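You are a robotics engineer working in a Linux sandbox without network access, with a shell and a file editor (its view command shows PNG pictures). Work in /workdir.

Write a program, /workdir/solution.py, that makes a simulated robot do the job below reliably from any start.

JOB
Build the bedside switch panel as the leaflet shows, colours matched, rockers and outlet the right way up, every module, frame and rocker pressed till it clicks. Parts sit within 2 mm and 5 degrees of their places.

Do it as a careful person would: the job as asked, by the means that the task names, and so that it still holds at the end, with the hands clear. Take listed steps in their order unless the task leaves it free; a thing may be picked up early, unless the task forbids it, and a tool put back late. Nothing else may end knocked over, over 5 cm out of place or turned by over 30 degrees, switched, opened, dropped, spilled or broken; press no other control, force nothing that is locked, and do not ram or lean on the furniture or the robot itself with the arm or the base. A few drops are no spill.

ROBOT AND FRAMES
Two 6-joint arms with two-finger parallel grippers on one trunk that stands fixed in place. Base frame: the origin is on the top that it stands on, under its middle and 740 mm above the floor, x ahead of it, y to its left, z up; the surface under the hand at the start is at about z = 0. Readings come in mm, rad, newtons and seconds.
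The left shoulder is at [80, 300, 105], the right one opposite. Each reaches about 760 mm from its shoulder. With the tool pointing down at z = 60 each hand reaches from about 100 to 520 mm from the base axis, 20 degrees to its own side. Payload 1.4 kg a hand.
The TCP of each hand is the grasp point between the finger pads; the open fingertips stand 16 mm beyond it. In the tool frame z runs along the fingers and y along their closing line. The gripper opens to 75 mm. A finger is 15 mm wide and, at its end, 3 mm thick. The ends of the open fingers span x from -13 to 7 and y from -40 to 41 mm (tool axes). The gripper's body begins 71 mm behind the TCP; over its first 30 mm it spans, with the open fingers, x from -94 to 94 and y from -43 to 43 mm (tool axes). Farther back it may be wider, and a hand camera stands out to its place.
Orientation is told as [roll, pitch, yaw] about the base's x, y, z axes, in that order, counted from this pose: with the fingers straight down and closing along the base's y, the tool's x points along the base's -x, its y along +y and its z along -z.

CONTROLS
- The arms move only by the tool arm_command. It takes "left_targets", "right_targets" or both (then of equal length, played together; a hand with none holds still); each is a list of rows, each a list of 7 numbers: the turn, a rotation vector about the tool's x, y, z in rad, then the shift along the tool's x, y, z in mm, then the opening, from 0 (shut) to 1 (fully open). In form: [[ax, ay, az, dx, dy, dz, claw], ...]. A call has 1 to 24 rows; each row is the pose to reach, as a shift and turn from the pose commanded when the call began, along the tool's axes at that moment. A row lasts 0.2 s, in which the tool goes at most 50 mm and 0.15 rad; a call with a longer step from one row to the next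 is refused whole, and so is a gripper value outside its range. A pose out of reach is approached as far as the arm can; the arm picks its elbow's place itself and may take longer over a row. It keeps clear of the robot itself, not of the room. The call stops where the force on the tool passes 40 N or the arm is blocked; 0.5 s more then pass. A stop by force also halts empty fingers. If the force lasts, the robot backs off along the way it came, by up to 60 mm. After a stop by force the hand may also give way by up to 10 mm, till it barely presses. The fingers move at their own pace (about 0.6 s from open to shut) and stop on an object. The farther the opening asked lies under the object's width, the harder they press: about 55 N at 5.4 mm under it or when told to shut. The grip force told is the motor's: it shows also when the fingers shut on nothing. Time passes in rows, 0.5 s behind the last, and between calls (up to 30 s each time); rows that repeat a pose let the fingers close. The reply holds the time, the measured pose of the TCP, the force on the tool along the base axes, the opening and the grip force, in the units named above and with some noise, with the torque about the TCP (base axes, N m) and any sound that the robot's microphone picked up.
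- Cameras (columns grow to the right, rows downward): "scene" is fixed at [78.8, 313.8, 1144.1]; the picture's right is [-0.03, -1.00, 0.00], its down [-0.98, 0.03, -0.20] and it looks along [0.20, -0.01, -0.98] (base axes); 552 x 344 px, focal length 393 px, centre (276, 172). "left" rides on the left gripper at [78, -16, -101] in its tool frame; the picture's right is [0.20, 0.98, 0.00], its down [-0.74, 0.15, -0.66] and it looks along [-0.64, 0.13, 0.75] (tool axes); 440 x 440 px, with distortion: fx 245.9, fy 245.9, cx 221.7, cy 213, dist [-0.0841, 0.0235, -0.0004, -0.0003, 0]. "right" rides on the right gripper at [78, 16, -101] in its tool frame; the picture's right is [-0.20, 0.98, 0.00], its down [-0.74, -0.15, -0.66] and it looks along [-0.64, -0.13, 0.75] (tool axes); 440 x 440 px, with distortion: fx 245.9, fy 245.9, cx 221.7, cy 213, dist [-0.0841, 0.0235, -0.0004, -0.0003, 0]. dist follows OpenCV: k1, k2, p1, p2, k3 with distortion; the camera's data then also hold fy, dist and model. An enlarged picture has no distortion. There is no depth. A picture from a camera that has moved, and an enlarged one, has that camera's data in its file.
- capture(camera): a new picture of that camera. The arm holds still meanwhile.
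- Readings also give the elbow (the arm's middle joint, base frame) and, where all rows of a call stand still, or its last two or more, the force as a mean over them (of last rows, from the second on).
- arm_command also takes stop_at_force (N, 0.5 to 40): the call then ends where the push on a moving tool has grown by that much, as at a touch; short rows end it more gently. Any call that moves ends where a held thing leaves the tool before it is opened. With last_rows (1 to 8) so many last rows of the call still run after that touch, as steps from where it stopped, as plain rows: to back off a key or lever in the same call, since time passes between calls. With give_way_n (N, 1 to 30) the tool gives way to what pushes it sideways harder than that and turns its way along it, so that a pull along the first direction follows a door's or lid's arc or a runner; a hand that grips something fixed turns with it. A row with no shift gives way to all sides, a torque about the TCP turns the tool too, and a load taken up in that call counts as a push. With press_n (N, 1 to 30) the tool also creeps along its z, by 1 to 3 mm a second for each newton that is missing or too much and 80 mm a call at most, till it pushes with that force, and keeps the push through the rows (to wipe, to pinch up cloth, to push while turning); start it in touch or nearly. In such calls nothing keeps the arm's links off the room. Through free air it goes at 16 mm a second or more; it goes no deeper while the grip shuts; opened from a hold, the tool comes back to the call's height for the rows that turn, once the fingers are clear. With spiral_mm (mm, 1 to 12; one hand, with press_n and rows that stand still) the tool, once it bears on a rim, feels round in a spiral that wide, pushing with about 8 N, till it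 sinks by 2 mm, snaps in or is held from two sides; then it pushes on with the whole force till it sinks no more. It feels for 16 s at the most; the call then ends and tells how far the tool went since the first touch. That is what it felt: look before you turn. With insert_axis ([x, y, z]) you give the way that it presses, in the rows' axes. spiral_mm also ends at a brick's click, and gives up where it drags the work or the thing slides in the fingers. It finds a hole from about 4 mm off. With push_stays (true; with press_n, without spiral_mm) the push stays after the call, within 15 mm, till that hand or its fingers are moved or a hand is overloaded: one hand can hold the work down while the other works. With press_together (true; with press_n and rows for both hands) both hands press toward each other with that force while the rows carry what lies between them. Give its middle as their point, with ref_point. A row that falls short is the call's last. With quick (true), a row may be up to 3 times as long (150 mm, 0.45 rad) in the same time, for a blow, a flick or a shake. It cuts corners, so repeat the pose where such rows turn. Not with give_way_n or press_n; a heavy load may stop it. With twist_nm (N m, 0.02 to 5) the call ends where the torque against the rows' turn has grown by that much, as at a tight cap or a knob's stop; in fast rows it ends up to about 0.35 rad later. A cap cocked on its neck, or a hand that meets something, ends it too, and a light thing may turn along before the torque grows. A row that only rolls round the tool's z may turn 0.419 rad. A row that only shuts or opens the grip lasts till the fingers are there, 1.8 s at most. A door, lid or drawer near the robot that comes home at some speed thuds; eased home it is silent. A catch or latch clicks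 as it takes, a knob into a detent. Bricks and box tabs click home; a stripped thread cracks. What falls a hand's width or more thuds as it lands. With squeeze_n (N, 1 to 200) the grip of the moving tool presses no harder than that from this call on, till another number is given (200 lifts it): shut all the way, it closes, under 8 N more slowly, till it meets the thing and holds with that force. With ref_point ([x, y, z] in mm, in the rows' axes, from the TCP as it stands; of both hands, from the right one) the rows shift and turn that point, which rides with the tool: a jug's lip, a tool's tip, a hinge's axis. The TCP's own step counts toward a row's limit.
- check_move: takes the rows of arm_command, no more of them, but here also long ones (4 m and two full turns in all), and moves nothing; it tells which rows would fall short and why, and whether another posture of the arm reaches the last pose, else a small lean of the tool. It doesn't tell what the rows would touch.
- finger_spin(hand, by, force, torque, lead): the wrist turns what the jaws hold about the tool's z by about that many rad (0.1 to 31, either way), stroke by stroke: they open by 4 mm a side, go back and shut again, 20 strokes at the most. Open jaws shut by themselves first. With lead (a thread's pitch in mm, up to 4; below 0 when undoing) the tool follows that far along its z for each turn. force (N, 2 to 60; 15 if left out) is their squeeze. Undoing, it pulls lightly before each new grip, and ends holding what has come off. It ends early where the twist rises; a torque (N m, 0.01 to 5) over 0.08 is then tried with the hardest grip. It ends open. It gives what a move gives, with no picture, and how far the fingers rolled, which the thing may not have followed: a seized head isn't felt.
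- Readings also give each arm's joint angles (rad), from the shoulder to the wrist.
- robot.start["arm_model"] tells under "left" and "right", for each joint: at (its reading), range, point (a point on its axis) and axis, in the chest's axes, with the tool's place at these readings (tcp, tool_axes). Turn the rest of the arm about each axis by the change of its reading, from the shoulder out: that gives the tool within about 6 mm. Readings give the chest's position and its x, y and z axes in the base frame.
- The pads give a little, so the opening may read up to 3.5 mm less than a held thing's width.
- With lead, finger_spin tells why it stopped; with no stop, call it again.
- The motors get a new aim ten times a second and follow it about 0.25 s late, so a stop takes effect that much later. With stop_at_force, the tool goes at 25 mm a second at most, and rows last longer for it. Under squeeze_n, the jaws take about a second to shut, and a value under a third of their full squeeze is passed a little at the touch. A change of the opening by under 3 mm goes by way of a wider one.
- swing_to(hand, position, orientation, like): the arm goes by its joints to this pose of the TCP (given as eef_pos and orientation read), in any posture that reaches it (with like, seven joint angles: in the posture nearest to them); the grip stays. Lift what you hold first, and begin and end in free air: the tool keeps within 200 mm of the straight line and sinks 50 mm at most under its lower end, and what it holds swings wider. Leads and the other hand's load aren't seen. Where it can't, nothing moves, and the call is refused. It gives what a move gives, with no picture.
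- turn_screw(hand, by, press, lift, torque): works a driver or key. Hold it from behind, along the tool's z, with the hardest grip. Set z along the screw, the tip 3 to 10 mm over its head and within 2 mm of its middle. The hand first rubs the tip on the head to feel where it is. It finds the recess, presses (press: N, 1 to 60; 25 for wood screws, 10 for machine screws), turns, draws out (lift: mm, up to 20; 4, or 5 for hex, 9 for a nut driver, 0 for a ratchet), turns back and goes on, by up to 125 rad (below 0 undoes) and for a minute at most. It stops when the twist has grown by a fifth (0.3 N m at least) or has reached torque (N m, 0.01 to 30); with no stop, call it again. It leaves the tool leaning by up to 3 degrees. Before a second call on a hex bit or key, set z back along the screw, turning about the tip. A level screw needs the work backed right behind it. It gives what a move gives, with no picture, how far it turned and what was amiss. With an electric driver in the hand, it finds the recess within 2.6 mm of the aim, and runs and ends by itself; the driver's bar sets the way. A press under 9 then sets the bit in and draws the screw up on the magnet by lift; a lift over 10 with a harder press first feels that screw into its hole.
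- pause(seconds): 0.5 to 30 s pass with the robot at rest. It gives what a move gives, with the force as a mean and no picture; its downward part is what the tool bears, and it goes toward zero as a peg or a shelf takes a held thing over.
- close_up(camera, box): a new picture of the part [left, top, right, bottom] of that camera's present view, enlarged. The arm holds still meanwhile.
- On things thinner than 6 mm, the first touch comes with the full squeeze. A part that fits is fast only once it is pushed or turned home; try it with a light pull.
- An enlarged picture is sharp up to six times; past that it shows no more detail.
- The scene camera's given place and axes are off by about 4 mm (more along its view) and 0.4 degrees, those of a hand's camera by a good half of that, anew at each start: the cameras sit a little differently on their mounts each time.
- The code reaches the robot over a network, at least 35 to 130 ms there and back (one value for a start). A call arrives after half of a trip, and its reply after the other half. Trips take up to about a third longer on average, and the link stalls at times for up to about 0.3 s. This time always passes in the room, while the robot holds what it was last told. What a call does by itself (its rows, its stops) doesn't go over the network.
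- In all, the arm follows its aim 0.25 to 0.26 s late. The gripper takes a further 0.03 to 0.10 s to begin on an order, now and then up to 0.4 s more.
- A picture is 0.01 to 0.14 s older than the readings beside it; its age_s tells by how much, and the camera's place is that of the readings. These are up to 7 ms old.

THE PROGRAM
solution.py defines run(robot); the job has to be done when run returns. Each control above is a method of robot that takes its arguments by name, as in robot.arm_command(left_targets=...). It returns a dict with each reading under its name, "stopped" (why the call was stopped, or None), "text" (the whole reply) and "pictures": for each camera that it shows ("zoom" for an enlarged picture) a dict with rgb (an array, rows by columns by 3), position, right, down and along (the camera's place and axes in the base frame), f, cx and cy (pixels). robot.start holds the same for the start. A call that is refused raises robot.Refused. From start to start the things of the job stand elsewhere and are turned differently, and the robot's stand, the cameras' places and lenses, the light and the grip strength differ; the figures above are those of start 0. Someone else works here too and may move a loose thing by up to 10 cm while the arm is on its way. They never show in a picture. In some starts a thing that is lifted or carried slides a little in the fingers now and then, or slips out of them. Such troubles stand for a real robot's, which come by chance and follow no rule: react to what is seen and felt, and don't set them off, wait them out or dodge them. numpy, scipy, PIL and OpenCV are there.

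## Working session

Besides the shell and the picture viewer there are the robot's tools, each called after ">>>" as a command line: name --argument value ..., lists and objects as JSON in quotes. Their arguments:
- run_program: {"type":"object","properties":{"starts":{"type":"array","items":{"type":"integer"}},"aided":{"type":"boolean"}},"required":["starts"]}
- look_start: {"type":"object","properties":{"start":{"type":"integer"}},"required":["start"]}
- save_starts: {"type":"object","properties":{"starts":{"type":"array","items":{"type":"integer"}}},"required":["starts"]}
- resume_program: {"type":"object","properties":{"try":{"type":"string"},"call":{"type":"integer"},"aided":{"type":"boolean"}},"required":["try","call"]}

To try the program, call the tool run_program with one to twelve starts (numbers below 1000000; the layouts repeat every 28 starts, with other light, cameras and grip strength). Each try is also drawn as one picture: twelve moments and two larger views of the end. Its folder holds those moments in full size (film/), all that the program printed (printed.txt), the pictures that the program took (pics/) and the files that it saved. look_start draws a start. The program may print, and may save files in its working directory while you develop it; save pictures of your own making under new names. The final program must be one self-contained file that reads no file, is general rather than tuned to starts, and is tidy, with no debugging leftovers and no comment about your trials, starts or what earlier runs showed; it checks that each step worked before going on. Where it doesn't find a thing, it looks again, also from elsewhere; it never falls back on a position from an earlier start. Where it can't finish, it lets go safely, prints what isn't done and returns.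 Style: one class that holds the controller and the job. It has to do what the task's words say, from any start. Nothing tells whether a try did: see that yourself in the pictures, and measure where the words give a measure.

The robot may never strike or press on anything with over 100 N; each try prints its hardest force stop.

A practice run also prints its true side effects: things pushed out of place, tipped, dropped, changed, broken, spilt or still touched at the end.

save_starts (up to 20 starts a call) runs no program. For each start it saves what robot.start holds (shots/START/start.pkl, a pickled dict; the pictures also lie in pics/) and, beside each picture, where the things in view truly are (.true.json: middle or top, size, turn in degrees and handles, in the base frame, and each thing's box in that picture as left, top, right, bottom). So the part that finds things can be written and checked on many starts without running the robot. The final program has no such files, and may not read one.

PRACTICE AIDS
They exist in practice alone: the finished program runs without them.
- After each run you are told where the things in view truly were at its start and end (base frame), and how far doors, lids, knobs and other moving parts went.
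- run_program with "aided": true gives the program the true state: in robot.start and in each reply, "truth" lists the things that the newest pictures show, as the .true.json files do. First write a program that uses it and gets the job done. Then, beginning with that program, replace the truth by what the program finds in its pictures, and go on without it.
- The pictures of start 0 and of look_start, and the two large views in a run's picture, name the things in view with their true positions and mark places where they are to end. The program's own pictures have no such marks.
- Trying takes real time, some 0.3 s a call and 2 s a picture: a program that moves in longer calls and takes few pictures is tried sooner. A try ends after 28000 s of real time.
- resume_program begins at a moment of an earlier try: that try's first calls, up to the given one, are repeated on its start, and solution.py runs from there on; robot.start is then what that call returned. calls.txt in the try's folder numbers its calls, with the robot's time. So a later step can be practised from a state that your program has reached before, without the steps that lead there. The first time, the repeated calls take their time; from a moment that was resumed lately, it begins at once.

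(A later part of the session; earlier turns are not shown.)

```bash
cd /workdir && cat src/p1.py src/p2.py
```

```text
"""Builds the bedside switch panel: six modules, four cover frames, five rockers.

Lengths are in mm, angles in rad, forces in N. A pose is a 4 x 4 matrix in the base frame. A part's
own frame has its origin in the middle of its underside, y toward the panel's upper edge and z up.
"""
from contextlib import suppress
from functools import lru_cache
from itertools import product
from types import SimpleNamespace as Record

import cv2
import numpy as np
from numpy.linalg import inv, norm
from scipy.linalg import block_diag
from scipy.spatial import ConvexHull
from scipy.spatial.transform import Rotation

# ---------------------------------------------------------------------------------------- geometry

QUARTER = np.pi / 2
UP = np.array([0.0, 0.0, 1.0])


def rx(a):
    c, s = np.cos(a), np.sin(a)
    return np.array([[1, 0, 0], [0, c, -s], [0, s, c]])


def ry(a):
    c, s = np.cos(a), np.sin(a)
    return np.array([[c, 0, s], [0, 1, 0], [-s, 0, c]])


def rz(a):
    c, s = np.cos(a), np.sin(a)
    return np.array([[c, -s, 0], [s, c, 0], [0, 0, 1]])


def unit(a):
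    return a / np.maximum(norm(a, axis=-1, keepdims=True), 1e-9)


def pose(turn=None, place=(0, 0, 0)):
    T = np.eye(4)
    T[:3, 3] = place
    if turn is not None:
        T[:3, :3] = turn
    return T


def flat(x, y, yaw=0.0, z=0.0):
    """The pose of something that stands upright."""
    return pose(rz(yaw), (x, y, z))


def yaw_of(T):
    return np.arctan2(T[1, 0] - T[0, 1], T[0, 0] + T[1, 1])


def lean_of(T):
    """The angle between a pose's z axis and the vertical, up or down."""
    return np.arccos(min(abs(T[2, 2]), 1))


def lifted(T, height):
    return pose(place=height * UP) @ T


def apply(T, points):
    return np.asarray(points, float) @ T[:3, :3].T + T[:3, 3]


def nudge(T, step):
    """T shifted by step[:3] and turned about its origin by step[3:], both in the outer frame."""
    return pose(Rotation.from_rotvec(step[3:]).as_matrix() @ T[:3, :3], T[:3, 3] + step[:3])


def gap(A, B):
    """The step that nudges A onto B."""
    return np.r_[B[:3, 3] - A[:3, 3], Rotation.from_matrix(B[:3, :3] @ A[:3, :3].T).as_rotvec()]


def spread(T, shift, turn, pivot=None):
    """Covariance of a step of T: deviations along and about T's own axes, turning about pivot."""
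    K = np.kron(np.eye(2), T[:3, :3])
    if pivot is not None:
        K[:3, 3:] = np.cross(T[:3, :3].T, T[:3, 3] - pivot).T
    return K @ np.diag(np.r_[np.ones(3) * shift, np.ones(3) * turn] ** 2) @ K.T


# -------------------------------------------------------------------------------------- kinematics

HANDS = ("left", "right")
SIDE = {"left": 1, "right": -1}
ROOT = {hand: np.array([60.0, 300.0 * SIDE[hand], 105.0]) for hand in HANDS}
DOWN = np.diag([-1.0, 1.0, -1.0])
UPPER_ARM, FOREARM, WRIST = 264.0, np.array([245.0, 0.0, 60.0]), 74.0
TOOL = np.array([44.0, 0.0, 166.3])
LOWEST = np.array([-2.58, -1.535, 0.035 - QUARTER, -1.535 - QUARTER, -1.535, -2.059])
HIGHEST = np.array([2.58, 2.059, 3.054 - QUARTER, 1.535 - QUARTER, 1.535, 2.059])
STIFFNESS = np.array([80.0, 80.0, 80.0, 10.0, 10.0, 10.0]) * 1000  # N mm / rad
STRAIGHT = np.arctan2(FOREARM[2], FOREARM[0]) - QUARTER  # the elbow's angle when stretched
OPEN = 75.0
TIP = np.array([[-3.7, 0.0, 15.5], [6.8, 0.0, 15.5]])  # the corners of a fingertip
PAD = np.array([0.5, 0.0, 12.0])  # the point between the fingers by which parts are held


def chain(hand, q, shift=0.0):
    """Forward kinematics: a point on each joint's axis, the axes, and the tool's pose."""
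    yaw = rz(q[0])
    upper, fore, wrist = (yaw @ ry(a) for a in np.cumsum(q[1:4]))
    tool = wrist @ rx(q[4]) @ rz(q[5]) @ DOWN
    links = [ROOT[hand] + shift, 20 * yaw[:, 0], UPPER_ARM * upper[:, 2], fore @ FOREARM,
             -WRIST * wrist[:, 2], np.zeros(3)]
    points = np.cumsum(links, axis=0)
    axes = np.array([UP, yaw[:, 1], yaw[:, 1], yaw[:, 1], wrist[:, 0], -tool[:, 2]])
    return Record(points=points, axes=axes, tool=pose(tool, points[5] + tool @ TOOL))


def solve(hand, T):
    """Inverse kinematics with the elbow up; None where the pose is too far away."""
    w = T[:3, 3] - T[:3, :3] @ TOOL - ROOT[hand]
    yaw = np.arctan2(w[1], w[0])
    M = rz(-yaw) @ T[:3, :3] @ DOWN
    pitch = np.arctan2(M[0, 2], M[2, 2])
    r, z = np.hypot(w[0], w[1]) - 20 + WRIST * np.sin(pitch), w[2] + WRIST * np.cos(pitch)
    c = (UPPER_ARM ** 2 + r * r + z * z - FOREARM @ FOREARM) / (2 * UPPER_ARM * np.hypot(r, z))
    if abs(c) > 1:
        return None
    shoulder = QUARTER - np.arctan2(z, r) - np.arccos(c)
    fore = STRAIGHT + QUARTER - np.arctan2(z - UPPER_ARM * np.cos(shoulder),
                                           r - UPPER_ARM * np.sin(shoulder))
    return np.array([yaw, shoulder, fore - shoulder, pitch - fore,
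                     np.arcsin(np.clip(-M[1, 2], -1, 1)), np.arctan2(M[1, 0], M[1, 1])])


def slack(q):
    """How far the nearest joint is from its end, or the elbow from being too straight."""
    return -1.0 if q is None else min((q - LOWEST).min(), (HIGHEST - q).min(), q[2] - STRAIGHT - 0.2)


def yielding(hand, q, point):
    """How far the joints' aim must lie beyond q for the tool to bear down on a point with one newton."""
    arm = chain(hand, q)
    return -np.cross(arm.axes, point - arm.points)[:, 2] / STIFFNESS


def gravity_load(hand, q):
    """The arm's own weight on its shoulder and elbow, in N m, less that of a middling posture."""
    arm = chain(hand, q)
    p = arm.points
    centres = np.array([(p[1] + p[2]) / 2, (p[2] + p[3]) / 2, (p[3] + p[4]) / 2, p[4],
                        p[4] + 70 * arm.tool[:3, 2]])
    weights = np.array([1.2, 1.0, 0.45, 0.4, 0.8]) * 9.81e-3
    out = rz(q[0])[:, 0]
    return np.array([weights @ (centres - p[1]) @ out - 7.0, weights[1:] @ (centres[1:] - p[2]) @ out - 5.0])


def sensitivity(hand, q, point):
    """How six joint offsets, two compliances and a shift of the whole arm move what it holds at a point."""
    arm = chain(hand, q)
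    J = np.c_[np.cross(arm.axes, point - arm.points), arm.axes].T
    return np.c_[J, J[:, 1:3] * gravity_load(hand, q), np.eye(6, 3)]


def arm_doubt(hand):
    """The covariance of these errors. Amid the work they leave the TCP within millimetres of its reading."""
    T = pose(DOWN, (400, ROOT[hand][1], 110))
    K = np.diag(np.r_[np.radians([1.5, 1.3, 1.3, 3.0, 3.0, 3.0, 0.1, 0.2]), 3, 3, 3])
    K[8:, :8] = -sensitivity(hand, solve(hand, T), T[:3, 3])[:3, :8] @ K[:8, :8]
    return K @ K.T


def finger_edges(width):
    """Cross-sections of both fingers in the tool frame, from the tip to the root."""
    rows = [(13.4, -3.7, 0.0, 6.8, 1.7), (2.0, -14.5, 0.0, 6.9, 3.9), (-13.9, -29.1, 0.8, 6.8, 6.8),
            (-42.0, -53.7, 2.4, 7.2, 18.3), (-64.0, -72.0, 2.4, 7.2, 28.0)]
    return np.array([[[(x, side * (width / 2 + y), z) for x, y in
                       ((far, inner), (near, inner), (near, outer), (far, outer))]
                      for z, far, inner, near, outer in rows] for side in (-1, 1)])


@lru_cache(maxsize=None)
def hand_balls(hand, width):
    """Balls (x, y, z, radius) in the tool frame that outline the gripper and its camera."""
    rings = finger_edges(width)[:, :4]
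    fingers = np.concatenate([rings, (rings[:, 1:] + rings[:, :-1]) / 2], axis=1)[:, :, 2:].reshape(-1, 3)
    balls = [(*p, 2) for p in fingers]
    for side in (-1, 1):
        balls += [(x, side * (width / 2 + 16), -54, 11) for x in (-83, -55, -27, 0)]
        balls += [(x, side * 35, -72, 11) for x in (-83, -40, 0)]
    return np.array(balls + [(-44, 0, -105, 34), (88, -16 * SIDE[hand], -106, 20),
                             (45, -8 * SIDE[hand], -115, 8)], float)


def arm_balls(arm, tool_balls):
    """Balls that outline the wrist with what it carries, the base with the upper arm, and the forearm."""
    p, across, out = arm.points, arm.axes[3], arm.axes[4]
    around = np.arange(6) * np.pi / 3
    motor = p[4] + 82 * out + 25 * (np.outer(np.cos(around), across) + np.outer(np.sin(around), np.cross(out, across)))
    wrist = np.r_[np.c_[apply(arm.tool, tool_balls[:, :3]), tool_balls[:, 3]], np.c_[motor, np.full(6, 11)],
                  np.c_[[p[3], p[4], p[4] + 55 * out], np.full(3, 34)]]
    upper = np.c_[np.r_[np.linspace(p[0] - 90 * UP, p[0], 4), np.linspace(p[1], p[2], 8)], [42] * 4 + [62] + [42] * 7]
    return wrist, upper, np.c_[np.linspace(p[2], p[3], 8), np.full(8, 34)]


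def ball_distance(a, b):
    return (norm(a[:, None, :3] - b[:, :3], axis=2) - a[:, 3:] - b[:, 3]).min()


def block_distance(balls, T, size):
    """The least distance between balls and a block of this size that stands at pose T."""
    inside = np.abs(apply(inv(T), balls[:, :3]) - size[2] / 2 * UP) - np.asarray(size) / 2
    return (norm(np.maximum(inside, 0), axis=1) + np.minimum(inside.max(axis=1), 0) - balls[:, 3]).min()


# ------------------------------------------------------------------------------ shapes of the kit

COLOURS = {"wood": (128, 87, 50), "steel": (135, 130, 115), "base": (85, 28, 18),
           "cream": (195, 180, 135), "white": (200, 185, 155), "black": (28, 22, 16),
           "red": (175, 45, 32), "green": (62, 120, 55), "blue": (60, 90, 130),
           "yellow": (190, 135, 28), "grey": (92, 88, 76), "finger": (42, 36, 30)}
MATERIALS = list(COLOURS)
LOG_COLOURS = np.log(np.array(list(COLOURS.values())) + 8.0)

BOX_SIZE = (380.0, 120.0, 52.0)
PLATE = 52.0
GANGS = (-129.0, -43.0, 43.0, 129.0)
SLOTS = {"red": GANGS[0] - 11.4, "green": GANGS[0] + 11.4, "blue": GANGS[1] - 11.4,
         "yellow": GANGS[1] + 11.4, "grey": GANGS[2], "outlet": GANGS[3]}


def rect(x, y, width, length, turn=0.0):
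    corners = np.array([[-1, -1], [1, -1], [1, 1], [-1, 1]]) * [width / 2, length / 2]
    return corners @ rz(turn)[:2, :2].T + [x, y]


def prism(outline, bottom, top, colour, rounding=0.0):
    """A convex solid: its bounding planes and its edges. With top == bottom it is a print."""
    low = np.c_[outline, np.full(len(outline), bottom)]
    high = np.c_[outline, np.full(len(outline), max(top, bottom + 0.05))]
    after = np.roll(np.arange(len(low)), -1)
    normals = unit(np.cross(high[after] - high, UP))
    planes = np.r_[np.c_[normals, -(normals * high).sum(axis=1)],
                   [(0, 0, 1, -high[0, 2]), (0, 0, -1, bottom)]]
    edges = list(zip(high, high[after], normals + UP))
    if top > bottom:
        edges += zip(low, low[after], normals - UP)
        edges += zip(low[after], high[after], normals + normals[after])
    return Record(planes=planes, colour=MATERIALS.index(colour),
                  edges=[(a, b, -0.29 * rounding * out) for a, b, out in edges])


def convex(points, colour, edges=()):
    return Record(planes=np.unique(ConvexHull(points).equations.round(5), axis=0), corners=points,
                  colour=MATERIALS.index(colour), edges=[(a, b, np.zeros(3)) for a, b in edges])


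def shape(solids):
    """Solids packed for ray casting, with points along their edges one millimetre apart."""
    rows = [np.r_[a + t * unit(b - a), unit(b - a), inset] for solid in solids
            for a, b, inset in solid.edges for t in np.arange(1.2, norm(b - a) - 1.0)]
    rows = np.array(rows).reshape(-1, 9)
    return Record(planes=np.concatenate([s.planes for s in solids]),
                  counts=[len(s.planes) for s in solids], colours=np.array([s.colour for s in solids]),
                  points=rows[:, :3], tangents=rows[:, 3:6], insets=rows[:, 6:])


def joined(placed):
    """One shape from several (shape, pose) pairs."""
    def gather(pick):
        return np.concatenate([pick(m, T) for m, T in placed])
    return Record(planes=gather(lambda m, T: m.planes @ inv(T)), counts=gather(lambda m, T: m.counts),
                  colours=gather(lambda m, T: m.colours), points=gather(lambda m, T: apply(T, m.points)),
                  tangents=gather(lambda m, T: m.tangents @ T[:3, :3].T),
                  insets=gather(lambda m, T: m.insets @ T[:3, :3].T))


def cast(scene, origin, targets):
    """Depth, material and surface normal where rays toward the targets meet a shape."""
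    planes, first = scene.planes, np.r_[0, np.cumsum(scene.counts)[:-1]]
    slope = unit(targets - origin) @ planes[:, :3].T
    slope[np.abs(slope) < 1e-9] = 1e-9
    t = -(planes[:, :3] @ origin + planes[:, 3]) / slope
    inward = np.where(slope < 0, t, -1e9)
    enter = np.maximum.reduceat(inward, first, axis=1)
    leave = np.minimum.reduceat(np.where(slope > 0, t, 1e9), first, axis=1)
    enter = np.where((enter < leave) & (enter > 0), enter, 1e6)
    depth = enter.min(axis=1)
    face = np.abs(inward - depth[:, None]).argmin(axis=1)
    return depth, np.where(depth < 1e6, scene.colours[enter.argmin(axis=1)], 0), planes[face, :3]


def skin(model, size, step, least=0.0):
    """A shape and a margin of table, seen from above: for each material its points and its weight."""
    x, y = (np.arange(step / 2, side / 2 + 8, step) for side in size[:2])
    grid = np.stack(np.meshgrid(np.r_[-x, x], np.r_[-y, y], 0), axis=-1).reshape(-1, 3)
    depth, materials, _ = cast(model, 1e5 * UP, grid)
    grid[:, 2] = np.where(materials > 0, 1e5 - depth, size[2] - 4)
    shares = np.bincount(materials) / len(grid)
    weights = np.minimum(shares, 0.1) * (shares > least)
    return [(material, grid[materials == material], weight / weights.sum())
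            for material, weight in enumerate(weights) if weight]


def surface(model, size):
    """Points spread evenly over the outside of a shape, from its middle, with their materials and normals."""
    middle, step, rows = size[2] / 2 * UP, max(size) / 12, []
    ticks = [(np.arange(count) + 0.5 - count / 2) * side / count for side in size for count in [round(side / step)]]
    for axis in np.r_[np.eye(3), -np.eye(3)]:
        grid = np.stack(np.meshgrid(*[[0] if a else t for a, t in zip(axis, ticks)]), axis=-1).reshape(-1, 3)
        depth, materials, normals = cast(model, 1e5 * axis, grid + middle)
        rows.append(np.c_[1e5 * axis + depth[:, None] * unit(grid + middle - 1e5 * axis) - middle,
                          normals, materials][materials > 0])
    rows = np.concatenate(rows)
    return Record(points=rows[:, :3], normals=rows[:, 3:6], materials=rows[:, 6].astype(int))


def box_shape():
    length, width, base, hole = 346.4, 88.2, 20.0, 40.5
    holes = [(x, 42.3 if x in GANGS else 19.7) for x in SLOTS.values()]
    cuts = [-length / 2] + [x + side * w / 2 for x, w in holes for side in (-1, 1)] + [length / 2]
    solids = [prism(rect(0, side * (width + hole) / 4, length, (width - hole) / 2), base, PLATE, "steel", 0.3)
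              for side in (-1, 1)]
    solids += [prism(rect((a + b) / 2, 0, b - a, hole), base, PLATE, "steel", 0.3)
               for a, b in zip(cuts[::2], cuts[1::2])]
    solids += [prism(rect(x, 0, w, hole), base, PLATE - 27, "steel") for x, w in holes]
    solids += [prism(rect(x, -31.5, 15.75, 8.75), PLATE, PLATE, colour)
               for colour, x in SLOTS.items() if colour in COLOURS]
    return shape(solids + [prism(rect(0, 0, 378.5, 119), 0, base, "base", 1.5),
                           prism(rect(0, -52, 101, 11.8), base, base, "cream")])


def module_shape(colour, width):
    return shape([prism(rect(0, 0, width - 4, 39.4), 0, 24, "black"),
                  prism(rect(0, 0, width, 45), 24, 32, colour, 0.6),
                  prism(rect(0, 0, 10.2, 24.3), 32, 36, "white", 0.6)])


def outlet_shape():
    slots = ((6.35, 11, 0), (-6.35, 11, 0), (0, -2, 0), (7, -13, 0.525), (-7, -13, -0.525))
    return shape([prism(rect(0, 0, 41, 39.4), 0, 24, "black"), prism(rect(0, 0, 45, 45), 24, 37, "cream", 0.6)]
                 + [prism(rect(x, y, 2, 7, turn), 37, 37, "black") for x, y, turn in slots])


def frame_shape():
    outer, inner = rect(0, 0, 84, 84), rect(0, 0, 46, 46)
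    return shape([prism(np.array([outer[k - 1], outer[k], inner[k], inner[k - 1]]), 0, 12, "cream", 1.0)
                  for k in range(4)])


def rocker_shape(colour, width):
    return shape([prism(rect(0, 0, width, 44), 0, 10, "cream", 0.4),
                  prism(rect(0, 9.9, width - 3, 21.5), 10.55, 10.55, colour)])


def hand_solids(width):
    """The gripper as convex solids in the tool frame; only the fingers' front parts have edges."""
    solids = [convex(np.array([(x, y, z) for x in (-80, 7) for y in (-44, 44) for z in (-64, -100)]), "finger")]
    for rings in finger_edges(width):
        for k, (a, b) in enumerate(zip(rings, rings[1:])):
            edges = [(a[0], b[0]), (a[2], b[2])] * (k < 3) + [(a[0], a[1]), (a[1], a[2])] * (k == 0)
            solids.append(convex(np.r_[a, b], "finger", edges))
    return solids


# grip: the height on a part at which the fingers take it; span: their distance when they press it.
KINDS = {"module": dict(grip=27.0, span=31.0), "frame": dict(grip=7.0, span=63.0), "rocker": dict(grip=5.4, span=22.0)}
# A part's turn when it lies on each of its faces, and the flips that it takes from there to stand upright.
STANCES = np.array([np.eye(3), ry(QUARTER), ry(-QUARTER), rx(QUARTER), rx(-QUARTER), rx(np.pi)])
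FLIPS = (0, 1, 1, 1, 1, 2)
TILTS = (0.0, 0.2, -0.2, 0.4, -0.4, 0.55, -0.55, 0.7, 0.85, -0.7)  # of the fingers, about their closing line
SKEWS = [(yaw, roll) for roll in (0, 0.25, -0.25) for yaw in (0, 0.25, -0.25, 0.5, -0.5, 0.8, -0.8)]


def finger_pose(turn, tilt, height, offset=0.0):
    """The tool over a part's middle, or beside it along the closing line, with its tips at this height."""
    R = rz(turn * QUARTER) @ ry(-tilt) @ DOWN
    x, y, _ = R @ ([0, offset, 0] - PAD)
    return pose(R, (x, y, height - (TIP @ R.T)[:, 2].min()))


def resting(part, R, x, y):
    """The pose of a part that touches the table with this turn, its middle over (x, y)."""
    return pose(R, (*((x, y) - R[:2] @ part.middle), -(part.corners @ R[2]).min()))


def landings(part, grip):
    """How a part can be set down with the tool at pose grip on it, the fewest flips from upright first.

    Where the hand would meet the table, the part is let go leaning a little and drops onto its face.
    """
    balls = hand_balls("left", OPEN)
    balls = balls[balls[:, 3] > 2]
    centres, options = apply(grip, balls[:, :3]), []
    for flips, stance in zip(FLIPS, part.stances):
        if abs(stance[2] @ grip[:3, 1]) < 0.45 and stance[2] @ grip[:3, 2] < -0.3:
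            for lean in (0, 0.1, -0.1, 0.18, -0.18, 0.26, -0.26):
                R = stance @ Rotation.from_rotvec(lean * grip[:3, 1]).as_matrix()
                if (centres @ R[2] - balls[:, 3]).min() - (part.corners @ R[2]).min() > 7:
                    options.append(Record(flips=flips, stance=stance, turn=R))
                    break
    return options


def grasps(part):
    """The tool's poses on a part for each of its stances, with the flips that are left after setting it down."""
    found = []
    for stance, turn, tilt in product(part.stances, range(4), TILTS):
        closing = np.abs(rz(turn * QUARTER)[:, 1] @ stance)
        point = part.middle if closing[2] > 0.5 else part.grip * UP
        width, offsets = (19, (-32.5, 32.5)) if part.kind == "frame" else (round(closing @ part.size), (0,))
        for offset in offsets:
            T = pose(stance.T, point) @ finger_pose(turn, tilt, -1.0, offset)
            found.append(Record(T=T, width=width, flips=min((way.flips for way in landings(part, T)), default=3)))
    return found


def make_part(name, kind, model, size, face, seat, turns, heights):
    """face: the height of the face that is pressed; seat: its pose in the box; turns: the quarter turns
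    that leave it the same; heights: those above its seat at which it is clear of its neighbours, at
    which it would catch on a rim, and at which it comes to rest in the fingers."""
    part = Record(name=name, kind=kind, shape=model, size=size, face=face, seat=seat, turns=turns, **KINDS[kind],
                  **dict(zip(("entry", "rim", "rest"), heights)), stances=STANCES[:1 if kind == "frame" else 6],
                  middle=size[2] / 2 * UP, corners=np.array(list(product((-0.5, 0.5), (-0.5, 0.5), (0, 1)))) * size,
                  skin=skin(model, size, 1.0 if name == "outlet" else 2.0), surface=surface(model, size),
                  pose=None, sighting=None, last_seen=None, tried=[], box=None, presses=0, placed=False, seated=False)
    part.grasps = grasps(part)
    return part


def kit():
    """The parts in the leaflet's order."""
    switches = [(colour, 45.0 if x in GANGS else 22.0, x, colour in ("green", "yellow"))
                for colour, x in SLOTS.items() if colour != "outlet"]
    parts = [make_part(f"{colour} module", "module", module_shape(colour, width), (width, 45, 36), 32,
                       flat(x, 0, 0, PLATE - 24), (0, 2), (31 if second else 24, 24, 8))
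             for colour, width, x, second in switches]
    parts += [make_part("outlet", "module", outlet_shape(), (45, 45, 37), 37,
                        flat(SLOTS["outlet"], 0, 0, PLATE - 24), (0,), (24, 24, 8))]
    parts += [make_part(f"frame {k + 1}", "frame", frame_shape(), (84, 84, 12), 12,
                        flat(x, 0, 0, PLATE), (0, 1, 2, 3), (13, 13, 7) if x == SLOTS["outlet"] else (13, 8, 2))
              for k, x in enumerate(GANGS)]
    parts += [make_part(f"{colour} rocker", "rocker", rocker_shape(colour, width), (width, 44, 10), 10,
                        flat(x, 0, 0, PLATE + 8), (0,), (10, 9, 0) if second else (4, 6, 0))
              for colour, width, x, second in switches]
    return parts
```

```bash
cd /workdir && cat src/p3.py src/p4.py
```

```text
# ------------------------------------------------------------------------------------------ vision

def camera_pose(picture):
    axes = np.array([picture["right"], picture["down"], picture["along"]], float).T
    return pose(Rotation.from_matrix(axes).as_matrix(), picture["position"])


def make_view(picture, T):
    """A picture with its lens data, taken from pose T."""
    rgb = np.asarray(picture["rgb"], np.float32)
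    return Record(T=T, f=picture["f"], centre=np.array([picture["cx"], picture["cy"]]) - 0.5,
                  k=np.array(picture.get("dist", (0, 0)))[:2], rgb=rgb,
                  image=cv2.GaussianBlur(rgb, (0, 0), 0.7), size=np.array(rgb.shape[1::-1]))


def project(view, points):
    X = (points - view.T[:3, 3]) @ view.T[:3, :3]
    x = X[..., :2] / np.maximum(X[..., 2:], 1)
    r2 = np.minimum((x * x).sum(axis=-1, keepdims=True), 3)
    return x * (1 + view.k[0] * r2 + view.k[1] * r2 * r2) * view.f + view.centre


def within(view, pixels, border):
    return ((pixels > border) & (pixels < view.size - 1 - border)).all(axis=-1)


def sample(image, pixels):
    maps = pixels.astype(np.float32).reshape(len(pixels), -1, 2)
    values = cv2.remap(image, maps[..., 0], maps[..., 1], cv2.INTER_LINEAR, borderMode=cv2.BORDER_REPLICATE)
    return values.reshape(pixels.shape[:-1] + image.shape[2:])


def thinned(index, limit):
    return index[np.linspace(0, len(index) - 1, limit).astype(int)] if len(index) > limit else index


def visible_edges(view, model, T, others, limit):
    """The model's edge points that should show, the way across each, the colour step there, their length."""
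    scene, eye = joined([(model, T)] + others), view.T[:3, 3]
    points = apply(T, model.points)
    inside = np.flatnonzero(within(view, project(view, points), 4))
    index = thinned(inside, 4 * limit)
    spacing = len(inside) / max(len(index), 1)
    index = index[cast(scene, eye, points[index])[0] > norm(points[index] - eye, axis=1) - 0.3]
    points, tangents = points[index], model.tangents[index] @ T[:3, :3].T
    rays = unit(points - eye)
    across = unit(np.cross(tangents, rays))
    depth_a, colour_a, normal_a = cast(scene, eye, points + 0.4 * across)
    depth_b, colour_b, normal_b = cast(scene, eye, points - 0.4 * across)
    real = (colour_a != colour_b) | ((normal_a * normal_b).sum(axis=1) < 0.9) | (np.abs(depth_a - depth_b) > 5)
    real &= np.abs((tangents * rays).sum(axis=1)) < 0.95
    keep = thinned(np.flatnonzero(real), limit)
    return index[keep], across[keep], LOG_COLOURS[colour_a[keep]] - LOG_COLOURS[colour_b[keep]], real.sum() * spacing


def edge_candidates(view, pixels, normals, contrast, reach):
    """Offsets and weights of the likeliest edges along each normal, given the colour step expected."""
    steps = np.arange(-reach - 1, reach + 1.01, 0.5)
    sideways = np.array([-1.5, 0, 1.5])[:, None] * np.c_[-normals[:, 1], normals[:, 0]][:, None, None]
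    colour = sample(view.image, (pixels[:, None] + steps[:, None] * normals[:, None])[:, :, None] + sideways)
    colour = colour.mean(axis=2)
    change = (colour[:, 4:] - colour[:, :-4]) / (cv2.blur(colour, (13, 1)) + 14)[:, 2:-2]
    light, light_step = change.mean(axis=2), contrast.mean(axis=1, keepdims=True)
    hue_step = contrast - light_step
    trust = np.clip(norm(hue_step, axis=1, keepdims=True) / 0.35, 0, 1)
    hue = ((change - light[..., None]) * unit(hue_step)[:, None]).sum(axis=2)
    contrary = (light * light_step < 0) & (np.abs(light_step) > 0.9)
    strength = np.maximum(np.abs(light) * np.where(contrary, 0.15, 1 - 0.6 * trust) + 2 * trust * hue, 0)
    sharp = np.maximum(strength - 0.5 * cv2.blur(strength, (17, 1)), 0)[:, 1:-1]
    before, here, after = strength[:, :-2], strength[:, 1:-1], strength[:, 2:]
    weights = ((here > before) & (here >= after)) * sharp ** 2 / (sharp ** 2 + 0.05 ** 2)
    weights *= 0.6 + 0.4 * sharp / (sharp + 0.25)
    offsets = steps[3:-3] + 0.25 * np.clip((before - after) / np.minimum(before - 2 * here + after, -1e-9), -2, 2)
    best = np.argsort(-weights, axis=1)[:, :8]
    return np.take_along_axis(offsets, best, axis=1), np.take_along_axis(weights, best, axis=1)


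def fit(view, model, guess, covariance, others=(), rounds=3, limit=500):
    """Lays a shape's edges on those in the picture, starting from an uncertain guess of its pose.

    Gives the pose, its covariance, and a score: about the share of the edges that were found.
    """
    T, prior, doubt, random = guess, inv(covariance), covariance, np.random.default_rng(0)
    for stage in range(rounds):
        index, across, contrast, length = visible_edges(view, model, T, list(others), limit)
        if len(index) < 15:
            return Record(T=guess, covariance=covariance, score=0.0, length=0.0)
        points = apply(T, model.points[index] + model.insets[index])
        pixels = project(view, points)
        along = unit(project(view, points + 0.2 * model.tangents[index] @ T[:3, :3].T) - pixels)
        normals = np.c_[-along[:, 1], along[:, 0]]
        normals *= np.sign(((project(view, points + 0.2 * across) - pixels) * normals).sum(axis=1))[:, None]
        slope = np.stack([((project(view, points + 0.1 * e) - pixels) * normals).sum(axis=1) / 0.1
                          for e in np.eye(3)], axis=1)
        J = np.c_[slope, np.cross(points - T[:3, 3], slope)]
        scatter = np.sqrt(((J @ doubt) * J).sum(axis=1))
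        reach = int(np.clip(2.5 * np.percentile(scatter, 80) + 3, 5, 60))
        offsets, weights = edge_candidates(view, pixels, normals, contrast, reach)
        steps, widths = np.zeros((1, 6)), (1.2, 1.0, 0.8, 0.8, 0.8)
        if stage < rounds - 1:
            width = max(1.2, 0.3 * np.median(scatter))
            steps = np.r_[steps, random.multivariate_normal(np.zeros(6), doubt, 300 if stage else 1500)]
            grid = np.arange(-reach, reach + 0.01, 0.5)
            field = (weights[:, None] * np.exp(-0.5 * ((grid[:, None] - offsets[:, None]) / width) ** 2)).max(axis=2)
            cells = np.rint((J @ steps.T + reach) * 2).astype(int).clip(0, len(grid) - 1)
            steps = steps[np.argsort(-np.take_along_axis(field, cells, axis=1).sum(axis=0))[:4 if stage else 12]]
            widths = np.r_[np.geomspace(1.5 * width, 0.8, 8), 0.8, 0.8]
        pull, share, results = gap(T, guess), min(1.0, 40 / len(index)), []
        for step in steps:
            for width in widths:
                match = weights * np.exp(-0.5 * ((offsets - (J @ step)[:, None]) / width) ** 2)
                vote = match / (match.sum(axis=1, keepdims=True) + 0.12) * share / width ** 2
                information = (J.T * vote.sum(axis=1)) @ J
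                step = np.linalg.solve(information + prior, J.T @ (vote * offsets).sum(axis=1) + prior @ pull)
            found = match.max(axis=1)
            results.append((found.mean() - 0.004 * (step - pull) @ prior @ (step - pull), step, information, found))
        _, step, information, found = max(results, key=lambda result: result[0])
        T, doubt = nudge(T, step), inv(prior + information * (0.3 if stage else 0.02))
    return Record(T=T, covariance=inv(prior + information), score=found.mean(), length=length, found=found,
                  pixels=pixels + normals * (J @ step)[:, None])


def hidden_by(view, solids):
    """A mask of the pixels that these convex solids may cover."""
    mask = np.zeros(view.size[::-1], np.float32)
    for solid in solids:
        outline = cv2.convexHull(np.rint(project(view, solid.corners)).astype(np.int32))
        cv2.fillConvexPoly(mask, outline, 1.0)
        cv2.polylines(mask, [outline], True, 1.0, int(view.f / 25))
    return mask


def in_sight(view, points):
    """Which points show in the picture, clear of the hand."""
    ahead = (points - view.T[:3, 3]) @ view.T[:3, 2] > 1
    pixels = project(view, points)
    return ahead & within(view, pixels, 1) & (sample(view.hidden, pixels) < 0.5)


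def features(rgb):
    """Redness, blueness and brightness, all as logarithms."""
    logs = np.log(np.asarray(rgb, np.float32) + 8)
    return np.stack([logs[..., 0] - logs[..., 1], logs[..., 2] - logs[..., 1], logs.mean(axis=-1)], axis=-1)


def tones(view):
    """For each pixel, how well each material explains its colour next to that of the wood around."""
    seen, wood = features(cv2.GaussianBlur(view.rgb, (0, 0), 0.5)), features(COLOURS["wood"])
    hue = wood[:2]
    for width in (0.15, 0.1, 0.08, 0.07):
        wooden = np.exp(-0.5 * (((seen[..., :2] - hue) / width) ** 2).sum(axis=2)) * (1 - view.hidden) + 1e-9
        hue = np.tensordot(wooden, seen[..., :2]) / wooden.sum()
    small = cv2.resize(np.dstack([seen * wooden[..., None], wooden]), None, fx=0.25, fy=0.25,
                       interpolation=cv2.INTER_AREA)
    near = cv2.GaussianBlur(small, (0, 0), 3 * view.f / view.T[2, 3]) + 0.03 * small.mean(axis=(0, 1))
    seen = np.moveaxis(seen - cv2.resize(near[..., :3] / near[..., 3:], tuple(view.size)) + wood, 2, 0).copy()
    misfits = []
    for name, colour in COLOURS.items():
        shades = [features(np.add(colour, paler * np.subtract(COLOURS["white"], colour)))
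                  for paler in ((0, 0.15, 0.3) if name in SLOTS or name == "base" else (0,))]
        widths = (0.11, 0.11, {"wood": 0.5, "steel": 1.0}.get(name, 0.3))
        misfits.append(np.min([sum(((seen[k] - shade[k]) / widths[k]) ** 2 for k in range(3)) for shade in shades], 0))
    likely = (1 + (np.array(misfits) - np.min(misfits, axis=0)) / 4) ** -2
    likely[0] = np.maximum(likely[0], 0.6 * likely[MATERIALS.index("black")])
    return likely


def likeness(view, part, T):
    """The correlation between the pattern on a part's face and the picture, were the part at pose T."""
    points = np.concatenate([points for _, points, _ in part.skin])
    expected = np.concatenate([[list(COLOURS.values())[material]] * len(points) for material, points, _ in part.skin])
    face = (np.abs(points[:, :2]) < np.array(part.size[:2]) / 2 - 2).all(axis=1) & in_sight(view, apply(T, points))
    if face.sum() < 40:
        return 0.0
    seen = sample(view.image, project(view, apply(T, points[face])))
    a, b = (features(rgb) * [2, 2, 1] for rgb in (expected[face], seen))
    a, b = a - a.mean(axis=0), b - b.mean(axis=0)
    return (a * b).sum() / (norm(a) * norm(b) + 1e-6)


def candidates(view, patches, cell, yaws, count, y, reach):
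    """The upright poses on the table at which a thing's colours fit the picture best, with their scores."""
    height = np.concatenate([points[:, 2] for material, points, _ in patches if material]).mean()
    xs, ys = np.arange(30, 650, cell), y + np.arange(-reach, reach, cell)
    grid = np.stack(np.meshgrid(xs, ys, height), axis=-1)[:, :, 0]
    half = int(max(norm(points[:, :2], axis=1).max() for _, points, _ in patches) / cell) + 2
    clear = in_sight(view, grid).astype(np.float32)
    left, top, width, length = cv2.boundingRect(cv2.dilate(clear, np.ones((half, half))).astype(np.uint8))
    if not width:
        return []
    grid, clear = grid[top:top + length, left:left + width], clear[top:top + length, left:left + width]
    maps = [sample(view.tones[material], project(view, grid)) * clear for material, _, _ in patches]
    scores = np.ones((len(yaws),) + clear.shape, np.float32)
    for score, yaw in zip(scores, yaws):
        for likely, (_, points, weight) in zip(maps, patches):
            row, column = np.rint(points @ rz(yaw).T / cell).astype(int).T[[1, 0]] + half
            kernel = np.zeros((2 * half + 1,) * 2, np.float32)
            np.add.at(kernel, (row, column), 1 / len(points))
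            fitting, shown = (cv2.filter2D(m, -1, kernel, borderType=cv2.BORDER_CONSTANT) for m in (likely, clear))
            score *= ((fitting + 0.01) / (shown + 0.15)) ** weight
    best, found = scores.max(axis=0), []
    for _ in range(count):
        at = np.unravel_index(best.argmax(), best.shape)
        found.append((best[at], flat(*grid[at][:2], yaws[scores[:, at[0], at[1]].argmax()])))
        best[norm(grid - grid[at], axis=2) < 30] = 0
    return found


def stray_poses(view, part, scene, near, reach, count):
    """The poses, lying any way up on the known scene around a place, in which a part best explains the
    colours that the scene doesn't. A population of guesses is bred toward them."""
    def cells(points):
        index = np.rint((points[..., :2] - grid[0, 0, :2]) / cell).astype(int).clip(0, len(grid) - 1)
        return index[..., 1], index[..., 0]

    def rate(turns, places):
        """Lowers each guess onto the scene; gives its score."""
        points = part.surface.points @ turns.transpose(0, 2, 1) + places[:, None]
        rise = (relief[cells(points)] - points[..., 2]).max(axis=1)
        places[:, 2] += rise
        rays = points + rise[:, None, None] * UP - eye
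        distance, at = norm(rays, axis=2), cells(eye + rays * (near[2] - eye[2]) / rays[..., 2:])
        facing = -((part.surface.normals @ turns.transpose(0, 2, 1)) * rays).sum(axis=2) / distance
        shown = np.maximum(facing, 0) * (distance < depth[at] + 4)
        return ((shown * evidence[(part.surface.materials, *at)]).mean(axis=1)
                - 0.004 * (places[:, 2] - relief[cells(places)]) - 0.1 * (norm(places - near, axis=1) / reach) ** 2)

    def fittest(turns, places, scores, count, apart):
        """The best guesses that differ from each other in place or in the way they lie."""
        scores, chosen = scores.copy(), []
        while len(chosen) < count and scores.max() > -np.inf:
            k = scores.argmax()
            chosen.append(k)
            alike = np.abs((turns[:, :, 0] * turns[k, :, 0]).sum(axis=1)) > (0.8 if part.kind != "frame" else -1)
            scores[(norm(places - places[k], axis=1) < apart) & (turns[:, 2] @ turns[k, 2] > 0.9) & alike] = -np.inf
        return turns[chosen], places[chosen]

    def shaken(turns, angle):
        steps = random.normal(0, angle, (len(turns), 3)) * random.random((len(turns), 1))
        return Rotation.from_rotvec(steps).as_matrix() @ turns

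    cell, eye, random = reach / 80, view.T[:3, 3], np.random.default_rng(0)
    steps = np.arange(-80, 81) * cell
    grid = near + np.stack(np.meshgrid(steps, steps, 0), axis=-1)[:, :, 0]
    depth, behind = np.array([cast(scene, eye, row)[:2] for row in grid]).swapaxes(0, 1)
    relief = np.maximum([1e5 - cast(scene, near * [1, 1, 0] + 1e5 * UP, row)[0] for row in grid], 0)
    relief = cv2.erode(relief, np.ones((3, 3)))
    likely = np.log([sample(tone, project(view, grid)) + 0.03 for tone in view.tones])
    evidence = (likely - np.take_along_axis(likely, behind[None].astype(int), axis=0)) * in_sight(view, grid)
    evidence[:, [0, -1]] = evidence[:, :, [0, -1]] = 0
    odd = cv2.blur(evidence[np.unique(part.surface.materials)].max(axis=0), (5, 5)).clip(0) ** 2 + 1e-6
    odd *= np.exp(-2 * (norm(grid - near, axis=2) / reach) ** 2)
    rays = unit(grid - eye).reshape(-1, 3)
    ground = eye + rays * np.minimum(depth.ravel(), -eye[2] / rays[:, 2])[:, None] - rays * part.middle[2]
    places = ground[random.choice(odd.size, 3000, p=odd.ravel() / odd.sum())]
    turns = Rotation.from_rotvec(random.uniform(-np.pi, np.pi, (3000, 1)) * UP).as_matrix()
    turns = shaken(turns @ part.stances[random.integers(len(part.stances), size=3000)], 0.4)
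    places -= np.einsum("nij,nj->ni", turns, random.choice(part.surface.points, 3000))
    for step in np.geomspace(1, 0.2, 10):
        turns, places = (np.repeat(a, 25, axis=0) for a in fittest(turns, places, rate(turns, places), 40, 15))
        child = np.arange(len(turns)) % 25 > 0
        turns[child] = shaken(turns[child], 0.5 * step)
        places[child] += random.normal(0, 6 * step, (child.sum(), 3))
    return [pose(R, place - R @ part.middle) for R, place in zip(*fittest(turns, places, rate(turns, places), count, 15))]


# -------------------------------------------------------------------------------------- controller

VANTAGE = np.array([0.0, -0.21, 0.01, -0.25, -0.86, 1.83])  # the camera high up, looking down
PARKED = np.array([0.0, -0.45, 0.12, -0.15, 0.0, 0.0])
MAST = np.array([(0, 0, z, 50) for z in range(0, 600, 40)], float)
HOVER = 24.0  # the height over its grasp from which a part is looked at
REGRASP = 4.0  # the effort of putting a part down and taking it up again
FLIP = 10.0  # the same, with a quarter turn onto another face
CRUISE = 88.0  # the height of the hand's lowest point on its way over the kit
HIGH = 190.0  # the same for anywhere else
MARGIN = 55.0  # how far the table is taken to be free beyond the outermost parts
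MOST_TROUBLES = 5  # with one part, before the job is given up
DITHER = np.array([1, 1, -1, 1, 1, 1]) * (np.linspace(0.016, 0.001, 20) * (-1) ** np.arange(20))[:, None]
ERRORS = {"left": slice(0, 11), "right": slice(11, 22)}  # each arm's errors in the estimated state
BOX = slice(22, 25)  # the box's x, y and yaw in it


class PanelBuilder:
    """Drives both arms, keeps track of the kit, and builds the panel."""

    def __init__(self, robot):
        self.robot, self.reply = robot, robot.start
        self.parts, self.bare_box, self.box_found = kit(), box_shape(), False
        self.state = np.r_[np.tile(np.radians([0, 0, 0, 0, 0, 0, 0.12, 0.3, 0, 0, 0]), 2), 0, 0, 0]
        self.doubt = block_diag(*map(arm_doubt, HANDS), np.eye(3))
        self.limits = Record(left=-1000.0, right=1000.0, far=480.0)
        self.active, self.clicked, self.loosened, self.taken_spots = "left", False, [], []
        self.arms = {}
        for hand in HANDS:
            picture = robot.start["pictures"][hand]
            self.arms[hand] = Record(
                command=None, in_step=False, opening=OPEN, bias=np.zeros(6), load=None,
                shift=None, calibrated=False, parked=False,
                lens=make_view(picture, inv(chain(hand, self.posture(hand)).tool) @ camera_pose(picture)))

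    # Where the arms are. Postures are joint angles as the motors read them; poses are true ones.

    def posture(self, hand):
        roll, pitch, yaw = self.reply[f"{hand}_orientation"]
        return solve(hand, pose(rz(yaw) @ ry(pitch) @ rx(roll) @ DOWN, self.reply[f"{hand}_eef_pos"]))

    def width(self, hand):
        return self.reply[f"{hand}_gripper_width"]

    def joint_error(self, hand, q):
        errors = self.state[ERRORS[hand]]
        return errors[:6] + np.r_[0, errors[6:8] * gravity_load(hand, q), 0, 0, 0]

    def true_arm(self, hand, q):
        return chain(hand, q + self.joint_error(hand, q), self.state[ERRORS[hand]][8:])

    def tool(self, hand, q=None):
        return self.true_arm(hand, self.posture(hand) if q is None else q).tool

    def aim(self, hand, T):
        """The posture that puts the tool at T; None if there is none."""
        errors = self.state[ERRORS[hand]]
        q = solve(hand, pose(place=-errors[8:]) @ T)
        if q is None or q[2] < STRAIGHT + 0.2:
            return None
        q = q - self.joint_error(hand, q - errors[:6])
        return q if slack(q) > 0.01 else None

    def reach(self, hand, T, lean=False):
        """As aim, but it must succeed; if need be and allowed, the tool leans outward a little."""
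        axis = np.cross(unit((T[:3, 3] - ROOT[hand]) * [1, 1, 0]), UP)
        for angle in (0, 0.03, 0.06, 0.1) if lean else (0,):
            q = self.aim(hand, nudge(T, np.r_[0, 0, 0, angle * axis]))
            if q is not None:
                return q
        raise RuntimeError(f"the {hand} hand does not reach there")

    # Moving.

    def resync(self, hand):
        """Makes the commanded pose known, by a short swing upward from where the hand is."""
        arm = self.arms[hand]
        arm.command = self.posture(hand) + arm.bias
        q = np.clip(arm.command - [0, 0.05, 0, 0, 0, 0], LOWEST + 0.03, HIGHEST - 0.03)
        T = chain(hand, q).tool
        with suppress(self.robot.Refused):
            self.reply = self.robot.swing_to(
                hand=hand, position=T[:3, 3].tolist(), like=list(self.reply[f"{hand}_joint angles"]),
                orientation=Rotation.from_matrix(T[:3, :3] @ DOWN).as_euler("xyz").tolist())
            arm.command, arm.in_step = q, not self.reply["stopped"]

    def listen(self, hand):
        """A part snaps when it is pressed home, and pops when it comes off again."""
        heard = str(self.reply.get("heard"))
        if "pop" in heard and not self.clicked:
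            self.loosened += [part for part in self.parts if part.seated
                              and norm((self.box @ part.seat - self.tool(hand))[:2, 3]) < 100]
        self.clicked = "pop" not in heard and (self.clicked or "snap" in heard or "click" in heard)

    def move(self, hand, path, opening=None):
        """Plays a list of postures, each for at least one row."""
        arm = self.arms[hand]
        if not arm.in_step:
            self.resync(hand)
        arm.opening, arm.parked = arm.opening if opening is None else min(opening, OPEN), False
        rows = [arm.command]
        for q in path:
            q = np.clip(q + arm.bias, LOWEST + 0.005, HIGHEST - 0.005)
            tools = [chain(hand, between).tool for between in np.linspace(rows[-1], q, 5)]
            steps = 4 * np.array([gap(A, B) for A, B in zip(tools, tools[1:])])
            count = max(norm(steps[:, :3], axis=1).max() / 36, norm(steps[:, 3:], axis=1).max() / 0.135)
            rows += list(np.linspace(rows[-1], q, int(count) + 2)[1:])
        for first in range(1, len(rows), 24):
            start, batch = inv(chain(hand, arm.command).tool), rows[first:first + 24]
            steps = [gap(np.eye(4), start @ chain(hand, q).tool) for q in batch]
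            targets = [np.r_[step[3:], step[:3], arm.opening / OPEN].tolist() for step in steps]
            self.reply, arm.command = self.robot.arm_command(**{f"{hand}_targets": targets}), batch[-1]
            self.listen(hand)
            trouble = self.reply["stopped"] or next((key for key in self.reply if "out of reach" in key), None)
            if trouble:
                arm.in_step = False
                raise RuntimeError(f"{hand} arm: {trouble}")

    def grip(self, hand, opening):
        self.move(hand, [self.arms[hand].command - self.arms[hand].bias] * 4, opening)

    def settle(self, hand, T, tolerance=0.5, rounds=2):
        """Brings the tool exactly to T: a fading tremor frees the joints of their friction."""
        arm, q = self.arms[hand], self.reach(hand, T)
        for _ in range(rounds):
            self.move(hand, [q, *(q + DITHER), q, q])
            miss = gap(T, self.tool(hand))
            if norm(miss[:3] * [1, 1, 0.4]) < tolerance:
                break
            arm.bias += 0.7 * (q - self.posture(hand))

    def stroke(self, hand, T, heights, forces, point):
        """Takes the tool through heights above T while it bears down on a point with these forces."""
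        per_newton = yielding(hand, self.reach(hand, T), point)
        path = [self.reach(hand, lifted(T, height)) + force * per_newton
                for height, force in zip(*np.broadcast_arrays(heights, forces))]
        self.move(hand, path + path[-1:] * 2)

    # Keeping clear.

    def outline(self, hand, opening=0):
        """Balls in the tool frame around the hand, opened at least so far, and around what it holds."""
        arm = self.arms[hand]
        balls = hand_balls(hand, round(max(opening, self.width(hand))))
        return np.r_[balls, np.c_[apply(arm.held, arm.load.corners), np.zeros(8)]] if arm.load else balls

    def cruise(self):
        return max([CRUISE] + [apply(part.pose, part.corners)[:, 2].max() + 20 for part in self.loose()])

    def obstacles(self, hand, parked=False):
        """Balls around the camera mast and the other arm, as it stands or once it is parked."""
        other = HANDS[hand == "left"]
        arm = self.true_arm(other, PARKED if parked else self.posture(other))
        return np.concatenate([MAST, *arm_balls(arm, hand_balls(other, OPEN))])

    def room(self, hand, q, balls, obstacles, blocks=()):
        """The hand's distances: from the robot, from the blocks, from the sides and the far edge of the
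        kit's area, and from the table (height: of all of it; bulk: of all but the fingers)."""
        wrist, upper, fore = arm_balls(self.true_arm(hand, q), balls)
        x, y, z, radius = np.r_[wrist, upper[-1:]].T
        high = z - radius > HIGH - 10
        left = np.where(high, max(self.limits.left, 400), self.limits.left)
        right = np.where(high, min(self.limits.right, -400), self.limits.right)
        side, far = (np.minimum(left - y, y - right) - radius).min(), (self.limits.far + 0.4 * z - x - radius).min()
        robot = min(ball_distance(*arm_balls(chain(hand, q), balls)[:2]), ball_distance(wrist, upper) + 5,
                    ball_distance(np.r_[wrist, upper], obstacles) - 10, ball_distance(fore, obstacles))
        return Record(robot=robot, blocks=min((block_distance(wrist, *block) for block in blocks), default=np.inf),
                      side=side, far=far, least=min(robot, side, far),
                      height=(z - radius).min(), bulk=(z - radius)[radius > 2].min())

    def way_out(self, hand, q, room):
        """Postures that lead from q straight up to cruising height, and then away from what is near."""
        def shifted(step):
            near = solve(hand, pose(place=step) @ chain(hand, path[-1]).tool)
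            if near is None or near[2] < STRAIGHT + 0.2:
                near = path[-1] - [0, 0.04, 0, 0, 0, 0]
            return np.clip(near, LOWEST + 0.03, HIGHEST - 0.03)

        path = [q]
        height = self.cruise() if self.limits.right < self.tool(hand, q)[1, 3] < self.limits.left else HIGH
        while room(path[-1]).height < height and len(path) < 15:
            path.append(shifted(UP * min(18, height + 1 - room(path[-1]).height)))
        while room(path[-1]).least < 12 and len(path) < 25:
            best = max(map(shifted, 20 * np.r_[np.eye(3), -np.eye(3)[:2]]), key=lambda near: room(near).least)
            if room(best).least < room(path[-1]).least + 2:
                break
            path.append(best)
        return path

    def route(self, hand, start, goal, balls):
        """The way up from one posture, and the way across and down to another, bent till it is clear."""
        def room(q):
            return self.room(hand, q, balls, obstacles)

        def lacks(postures):
            return np.array([max(0, wanted - r.least, cruise - 4 - r.height) for r in map(room, postures)])

        def cost(postures, lack):
            return lack.sum() + 20 * (np.diff(postures, axis=0) ** 2).sum()

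        obstacles, cruise, random = self.obstacles(hand), self.cruise(), np.random.default_rng(0)
        out, back = self.way_out(hand, start, room), self.way_out(hand, goal, room)
        wanted = min(10, room(out[-1]).least, room(back[-1]).least) - 2
        path = np.linspace(out[-1], back[-1], int(np.abs(out[-1] - back[-1]).max() / 0.12) + 3)
        lack, along = lacks(path), np.linspace(0, 1, len(path))
        for _ in range(300):
            if lack.max() < 1:
                break
            bump = np.interp(along, (0, along[1:-1][lack[1:-1].argmax()], 1), (0, 1, 0)) ** random.uniform(0.5, 3)
            change = random.normal(0, [1, 1, 1, 1, 1, 3]) * random.choice([0.03, 0.15]) * (random.random(6) < 0.6)
            trial = np.clip(path + bump[:, None] * change, LOWEST + 0.01, HIGHEST - 0.01)
            trial_lack = lacks(trial)
            if cost(trial, trial_lack) < cost(path, lack):
                path, lack = trial, trial_lack
        if lack.max() > 8:
            raise RuntimeError(f"there is no clear way for the {hand} arm")
        return out[1:], [*path[1:], *back[-2::-1], goal]

    def travel(self, hand, goal, opening=None):
        """Moves to a posture in free air; an empty hand may change its opening once it is up."""
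        up, onward = self.route(hand, self.posture(hand), goal, self.outline(hand, opening or 0))
        if opening is not None and up:
            self.move(hand, up)
            up = []
        self.move(hand, up + onward, opening)

    def park(self, hand):
        self.travel(hand, PARKED)
        self.arms[hand].parked = True

    def make_room(self, hand):
        """Hands the work to this arm, and parks the other if it has worked or is over the kit."""
        other = HANDS[hand == "left"]
        over = self.box_found and self.limits.right - 120 < self.tool(other)[1, 3] < self.limits.left + 120
        if not self.arms[other].parked and (over or other == self.active):
            self.park(other)
        self.active = hand
```

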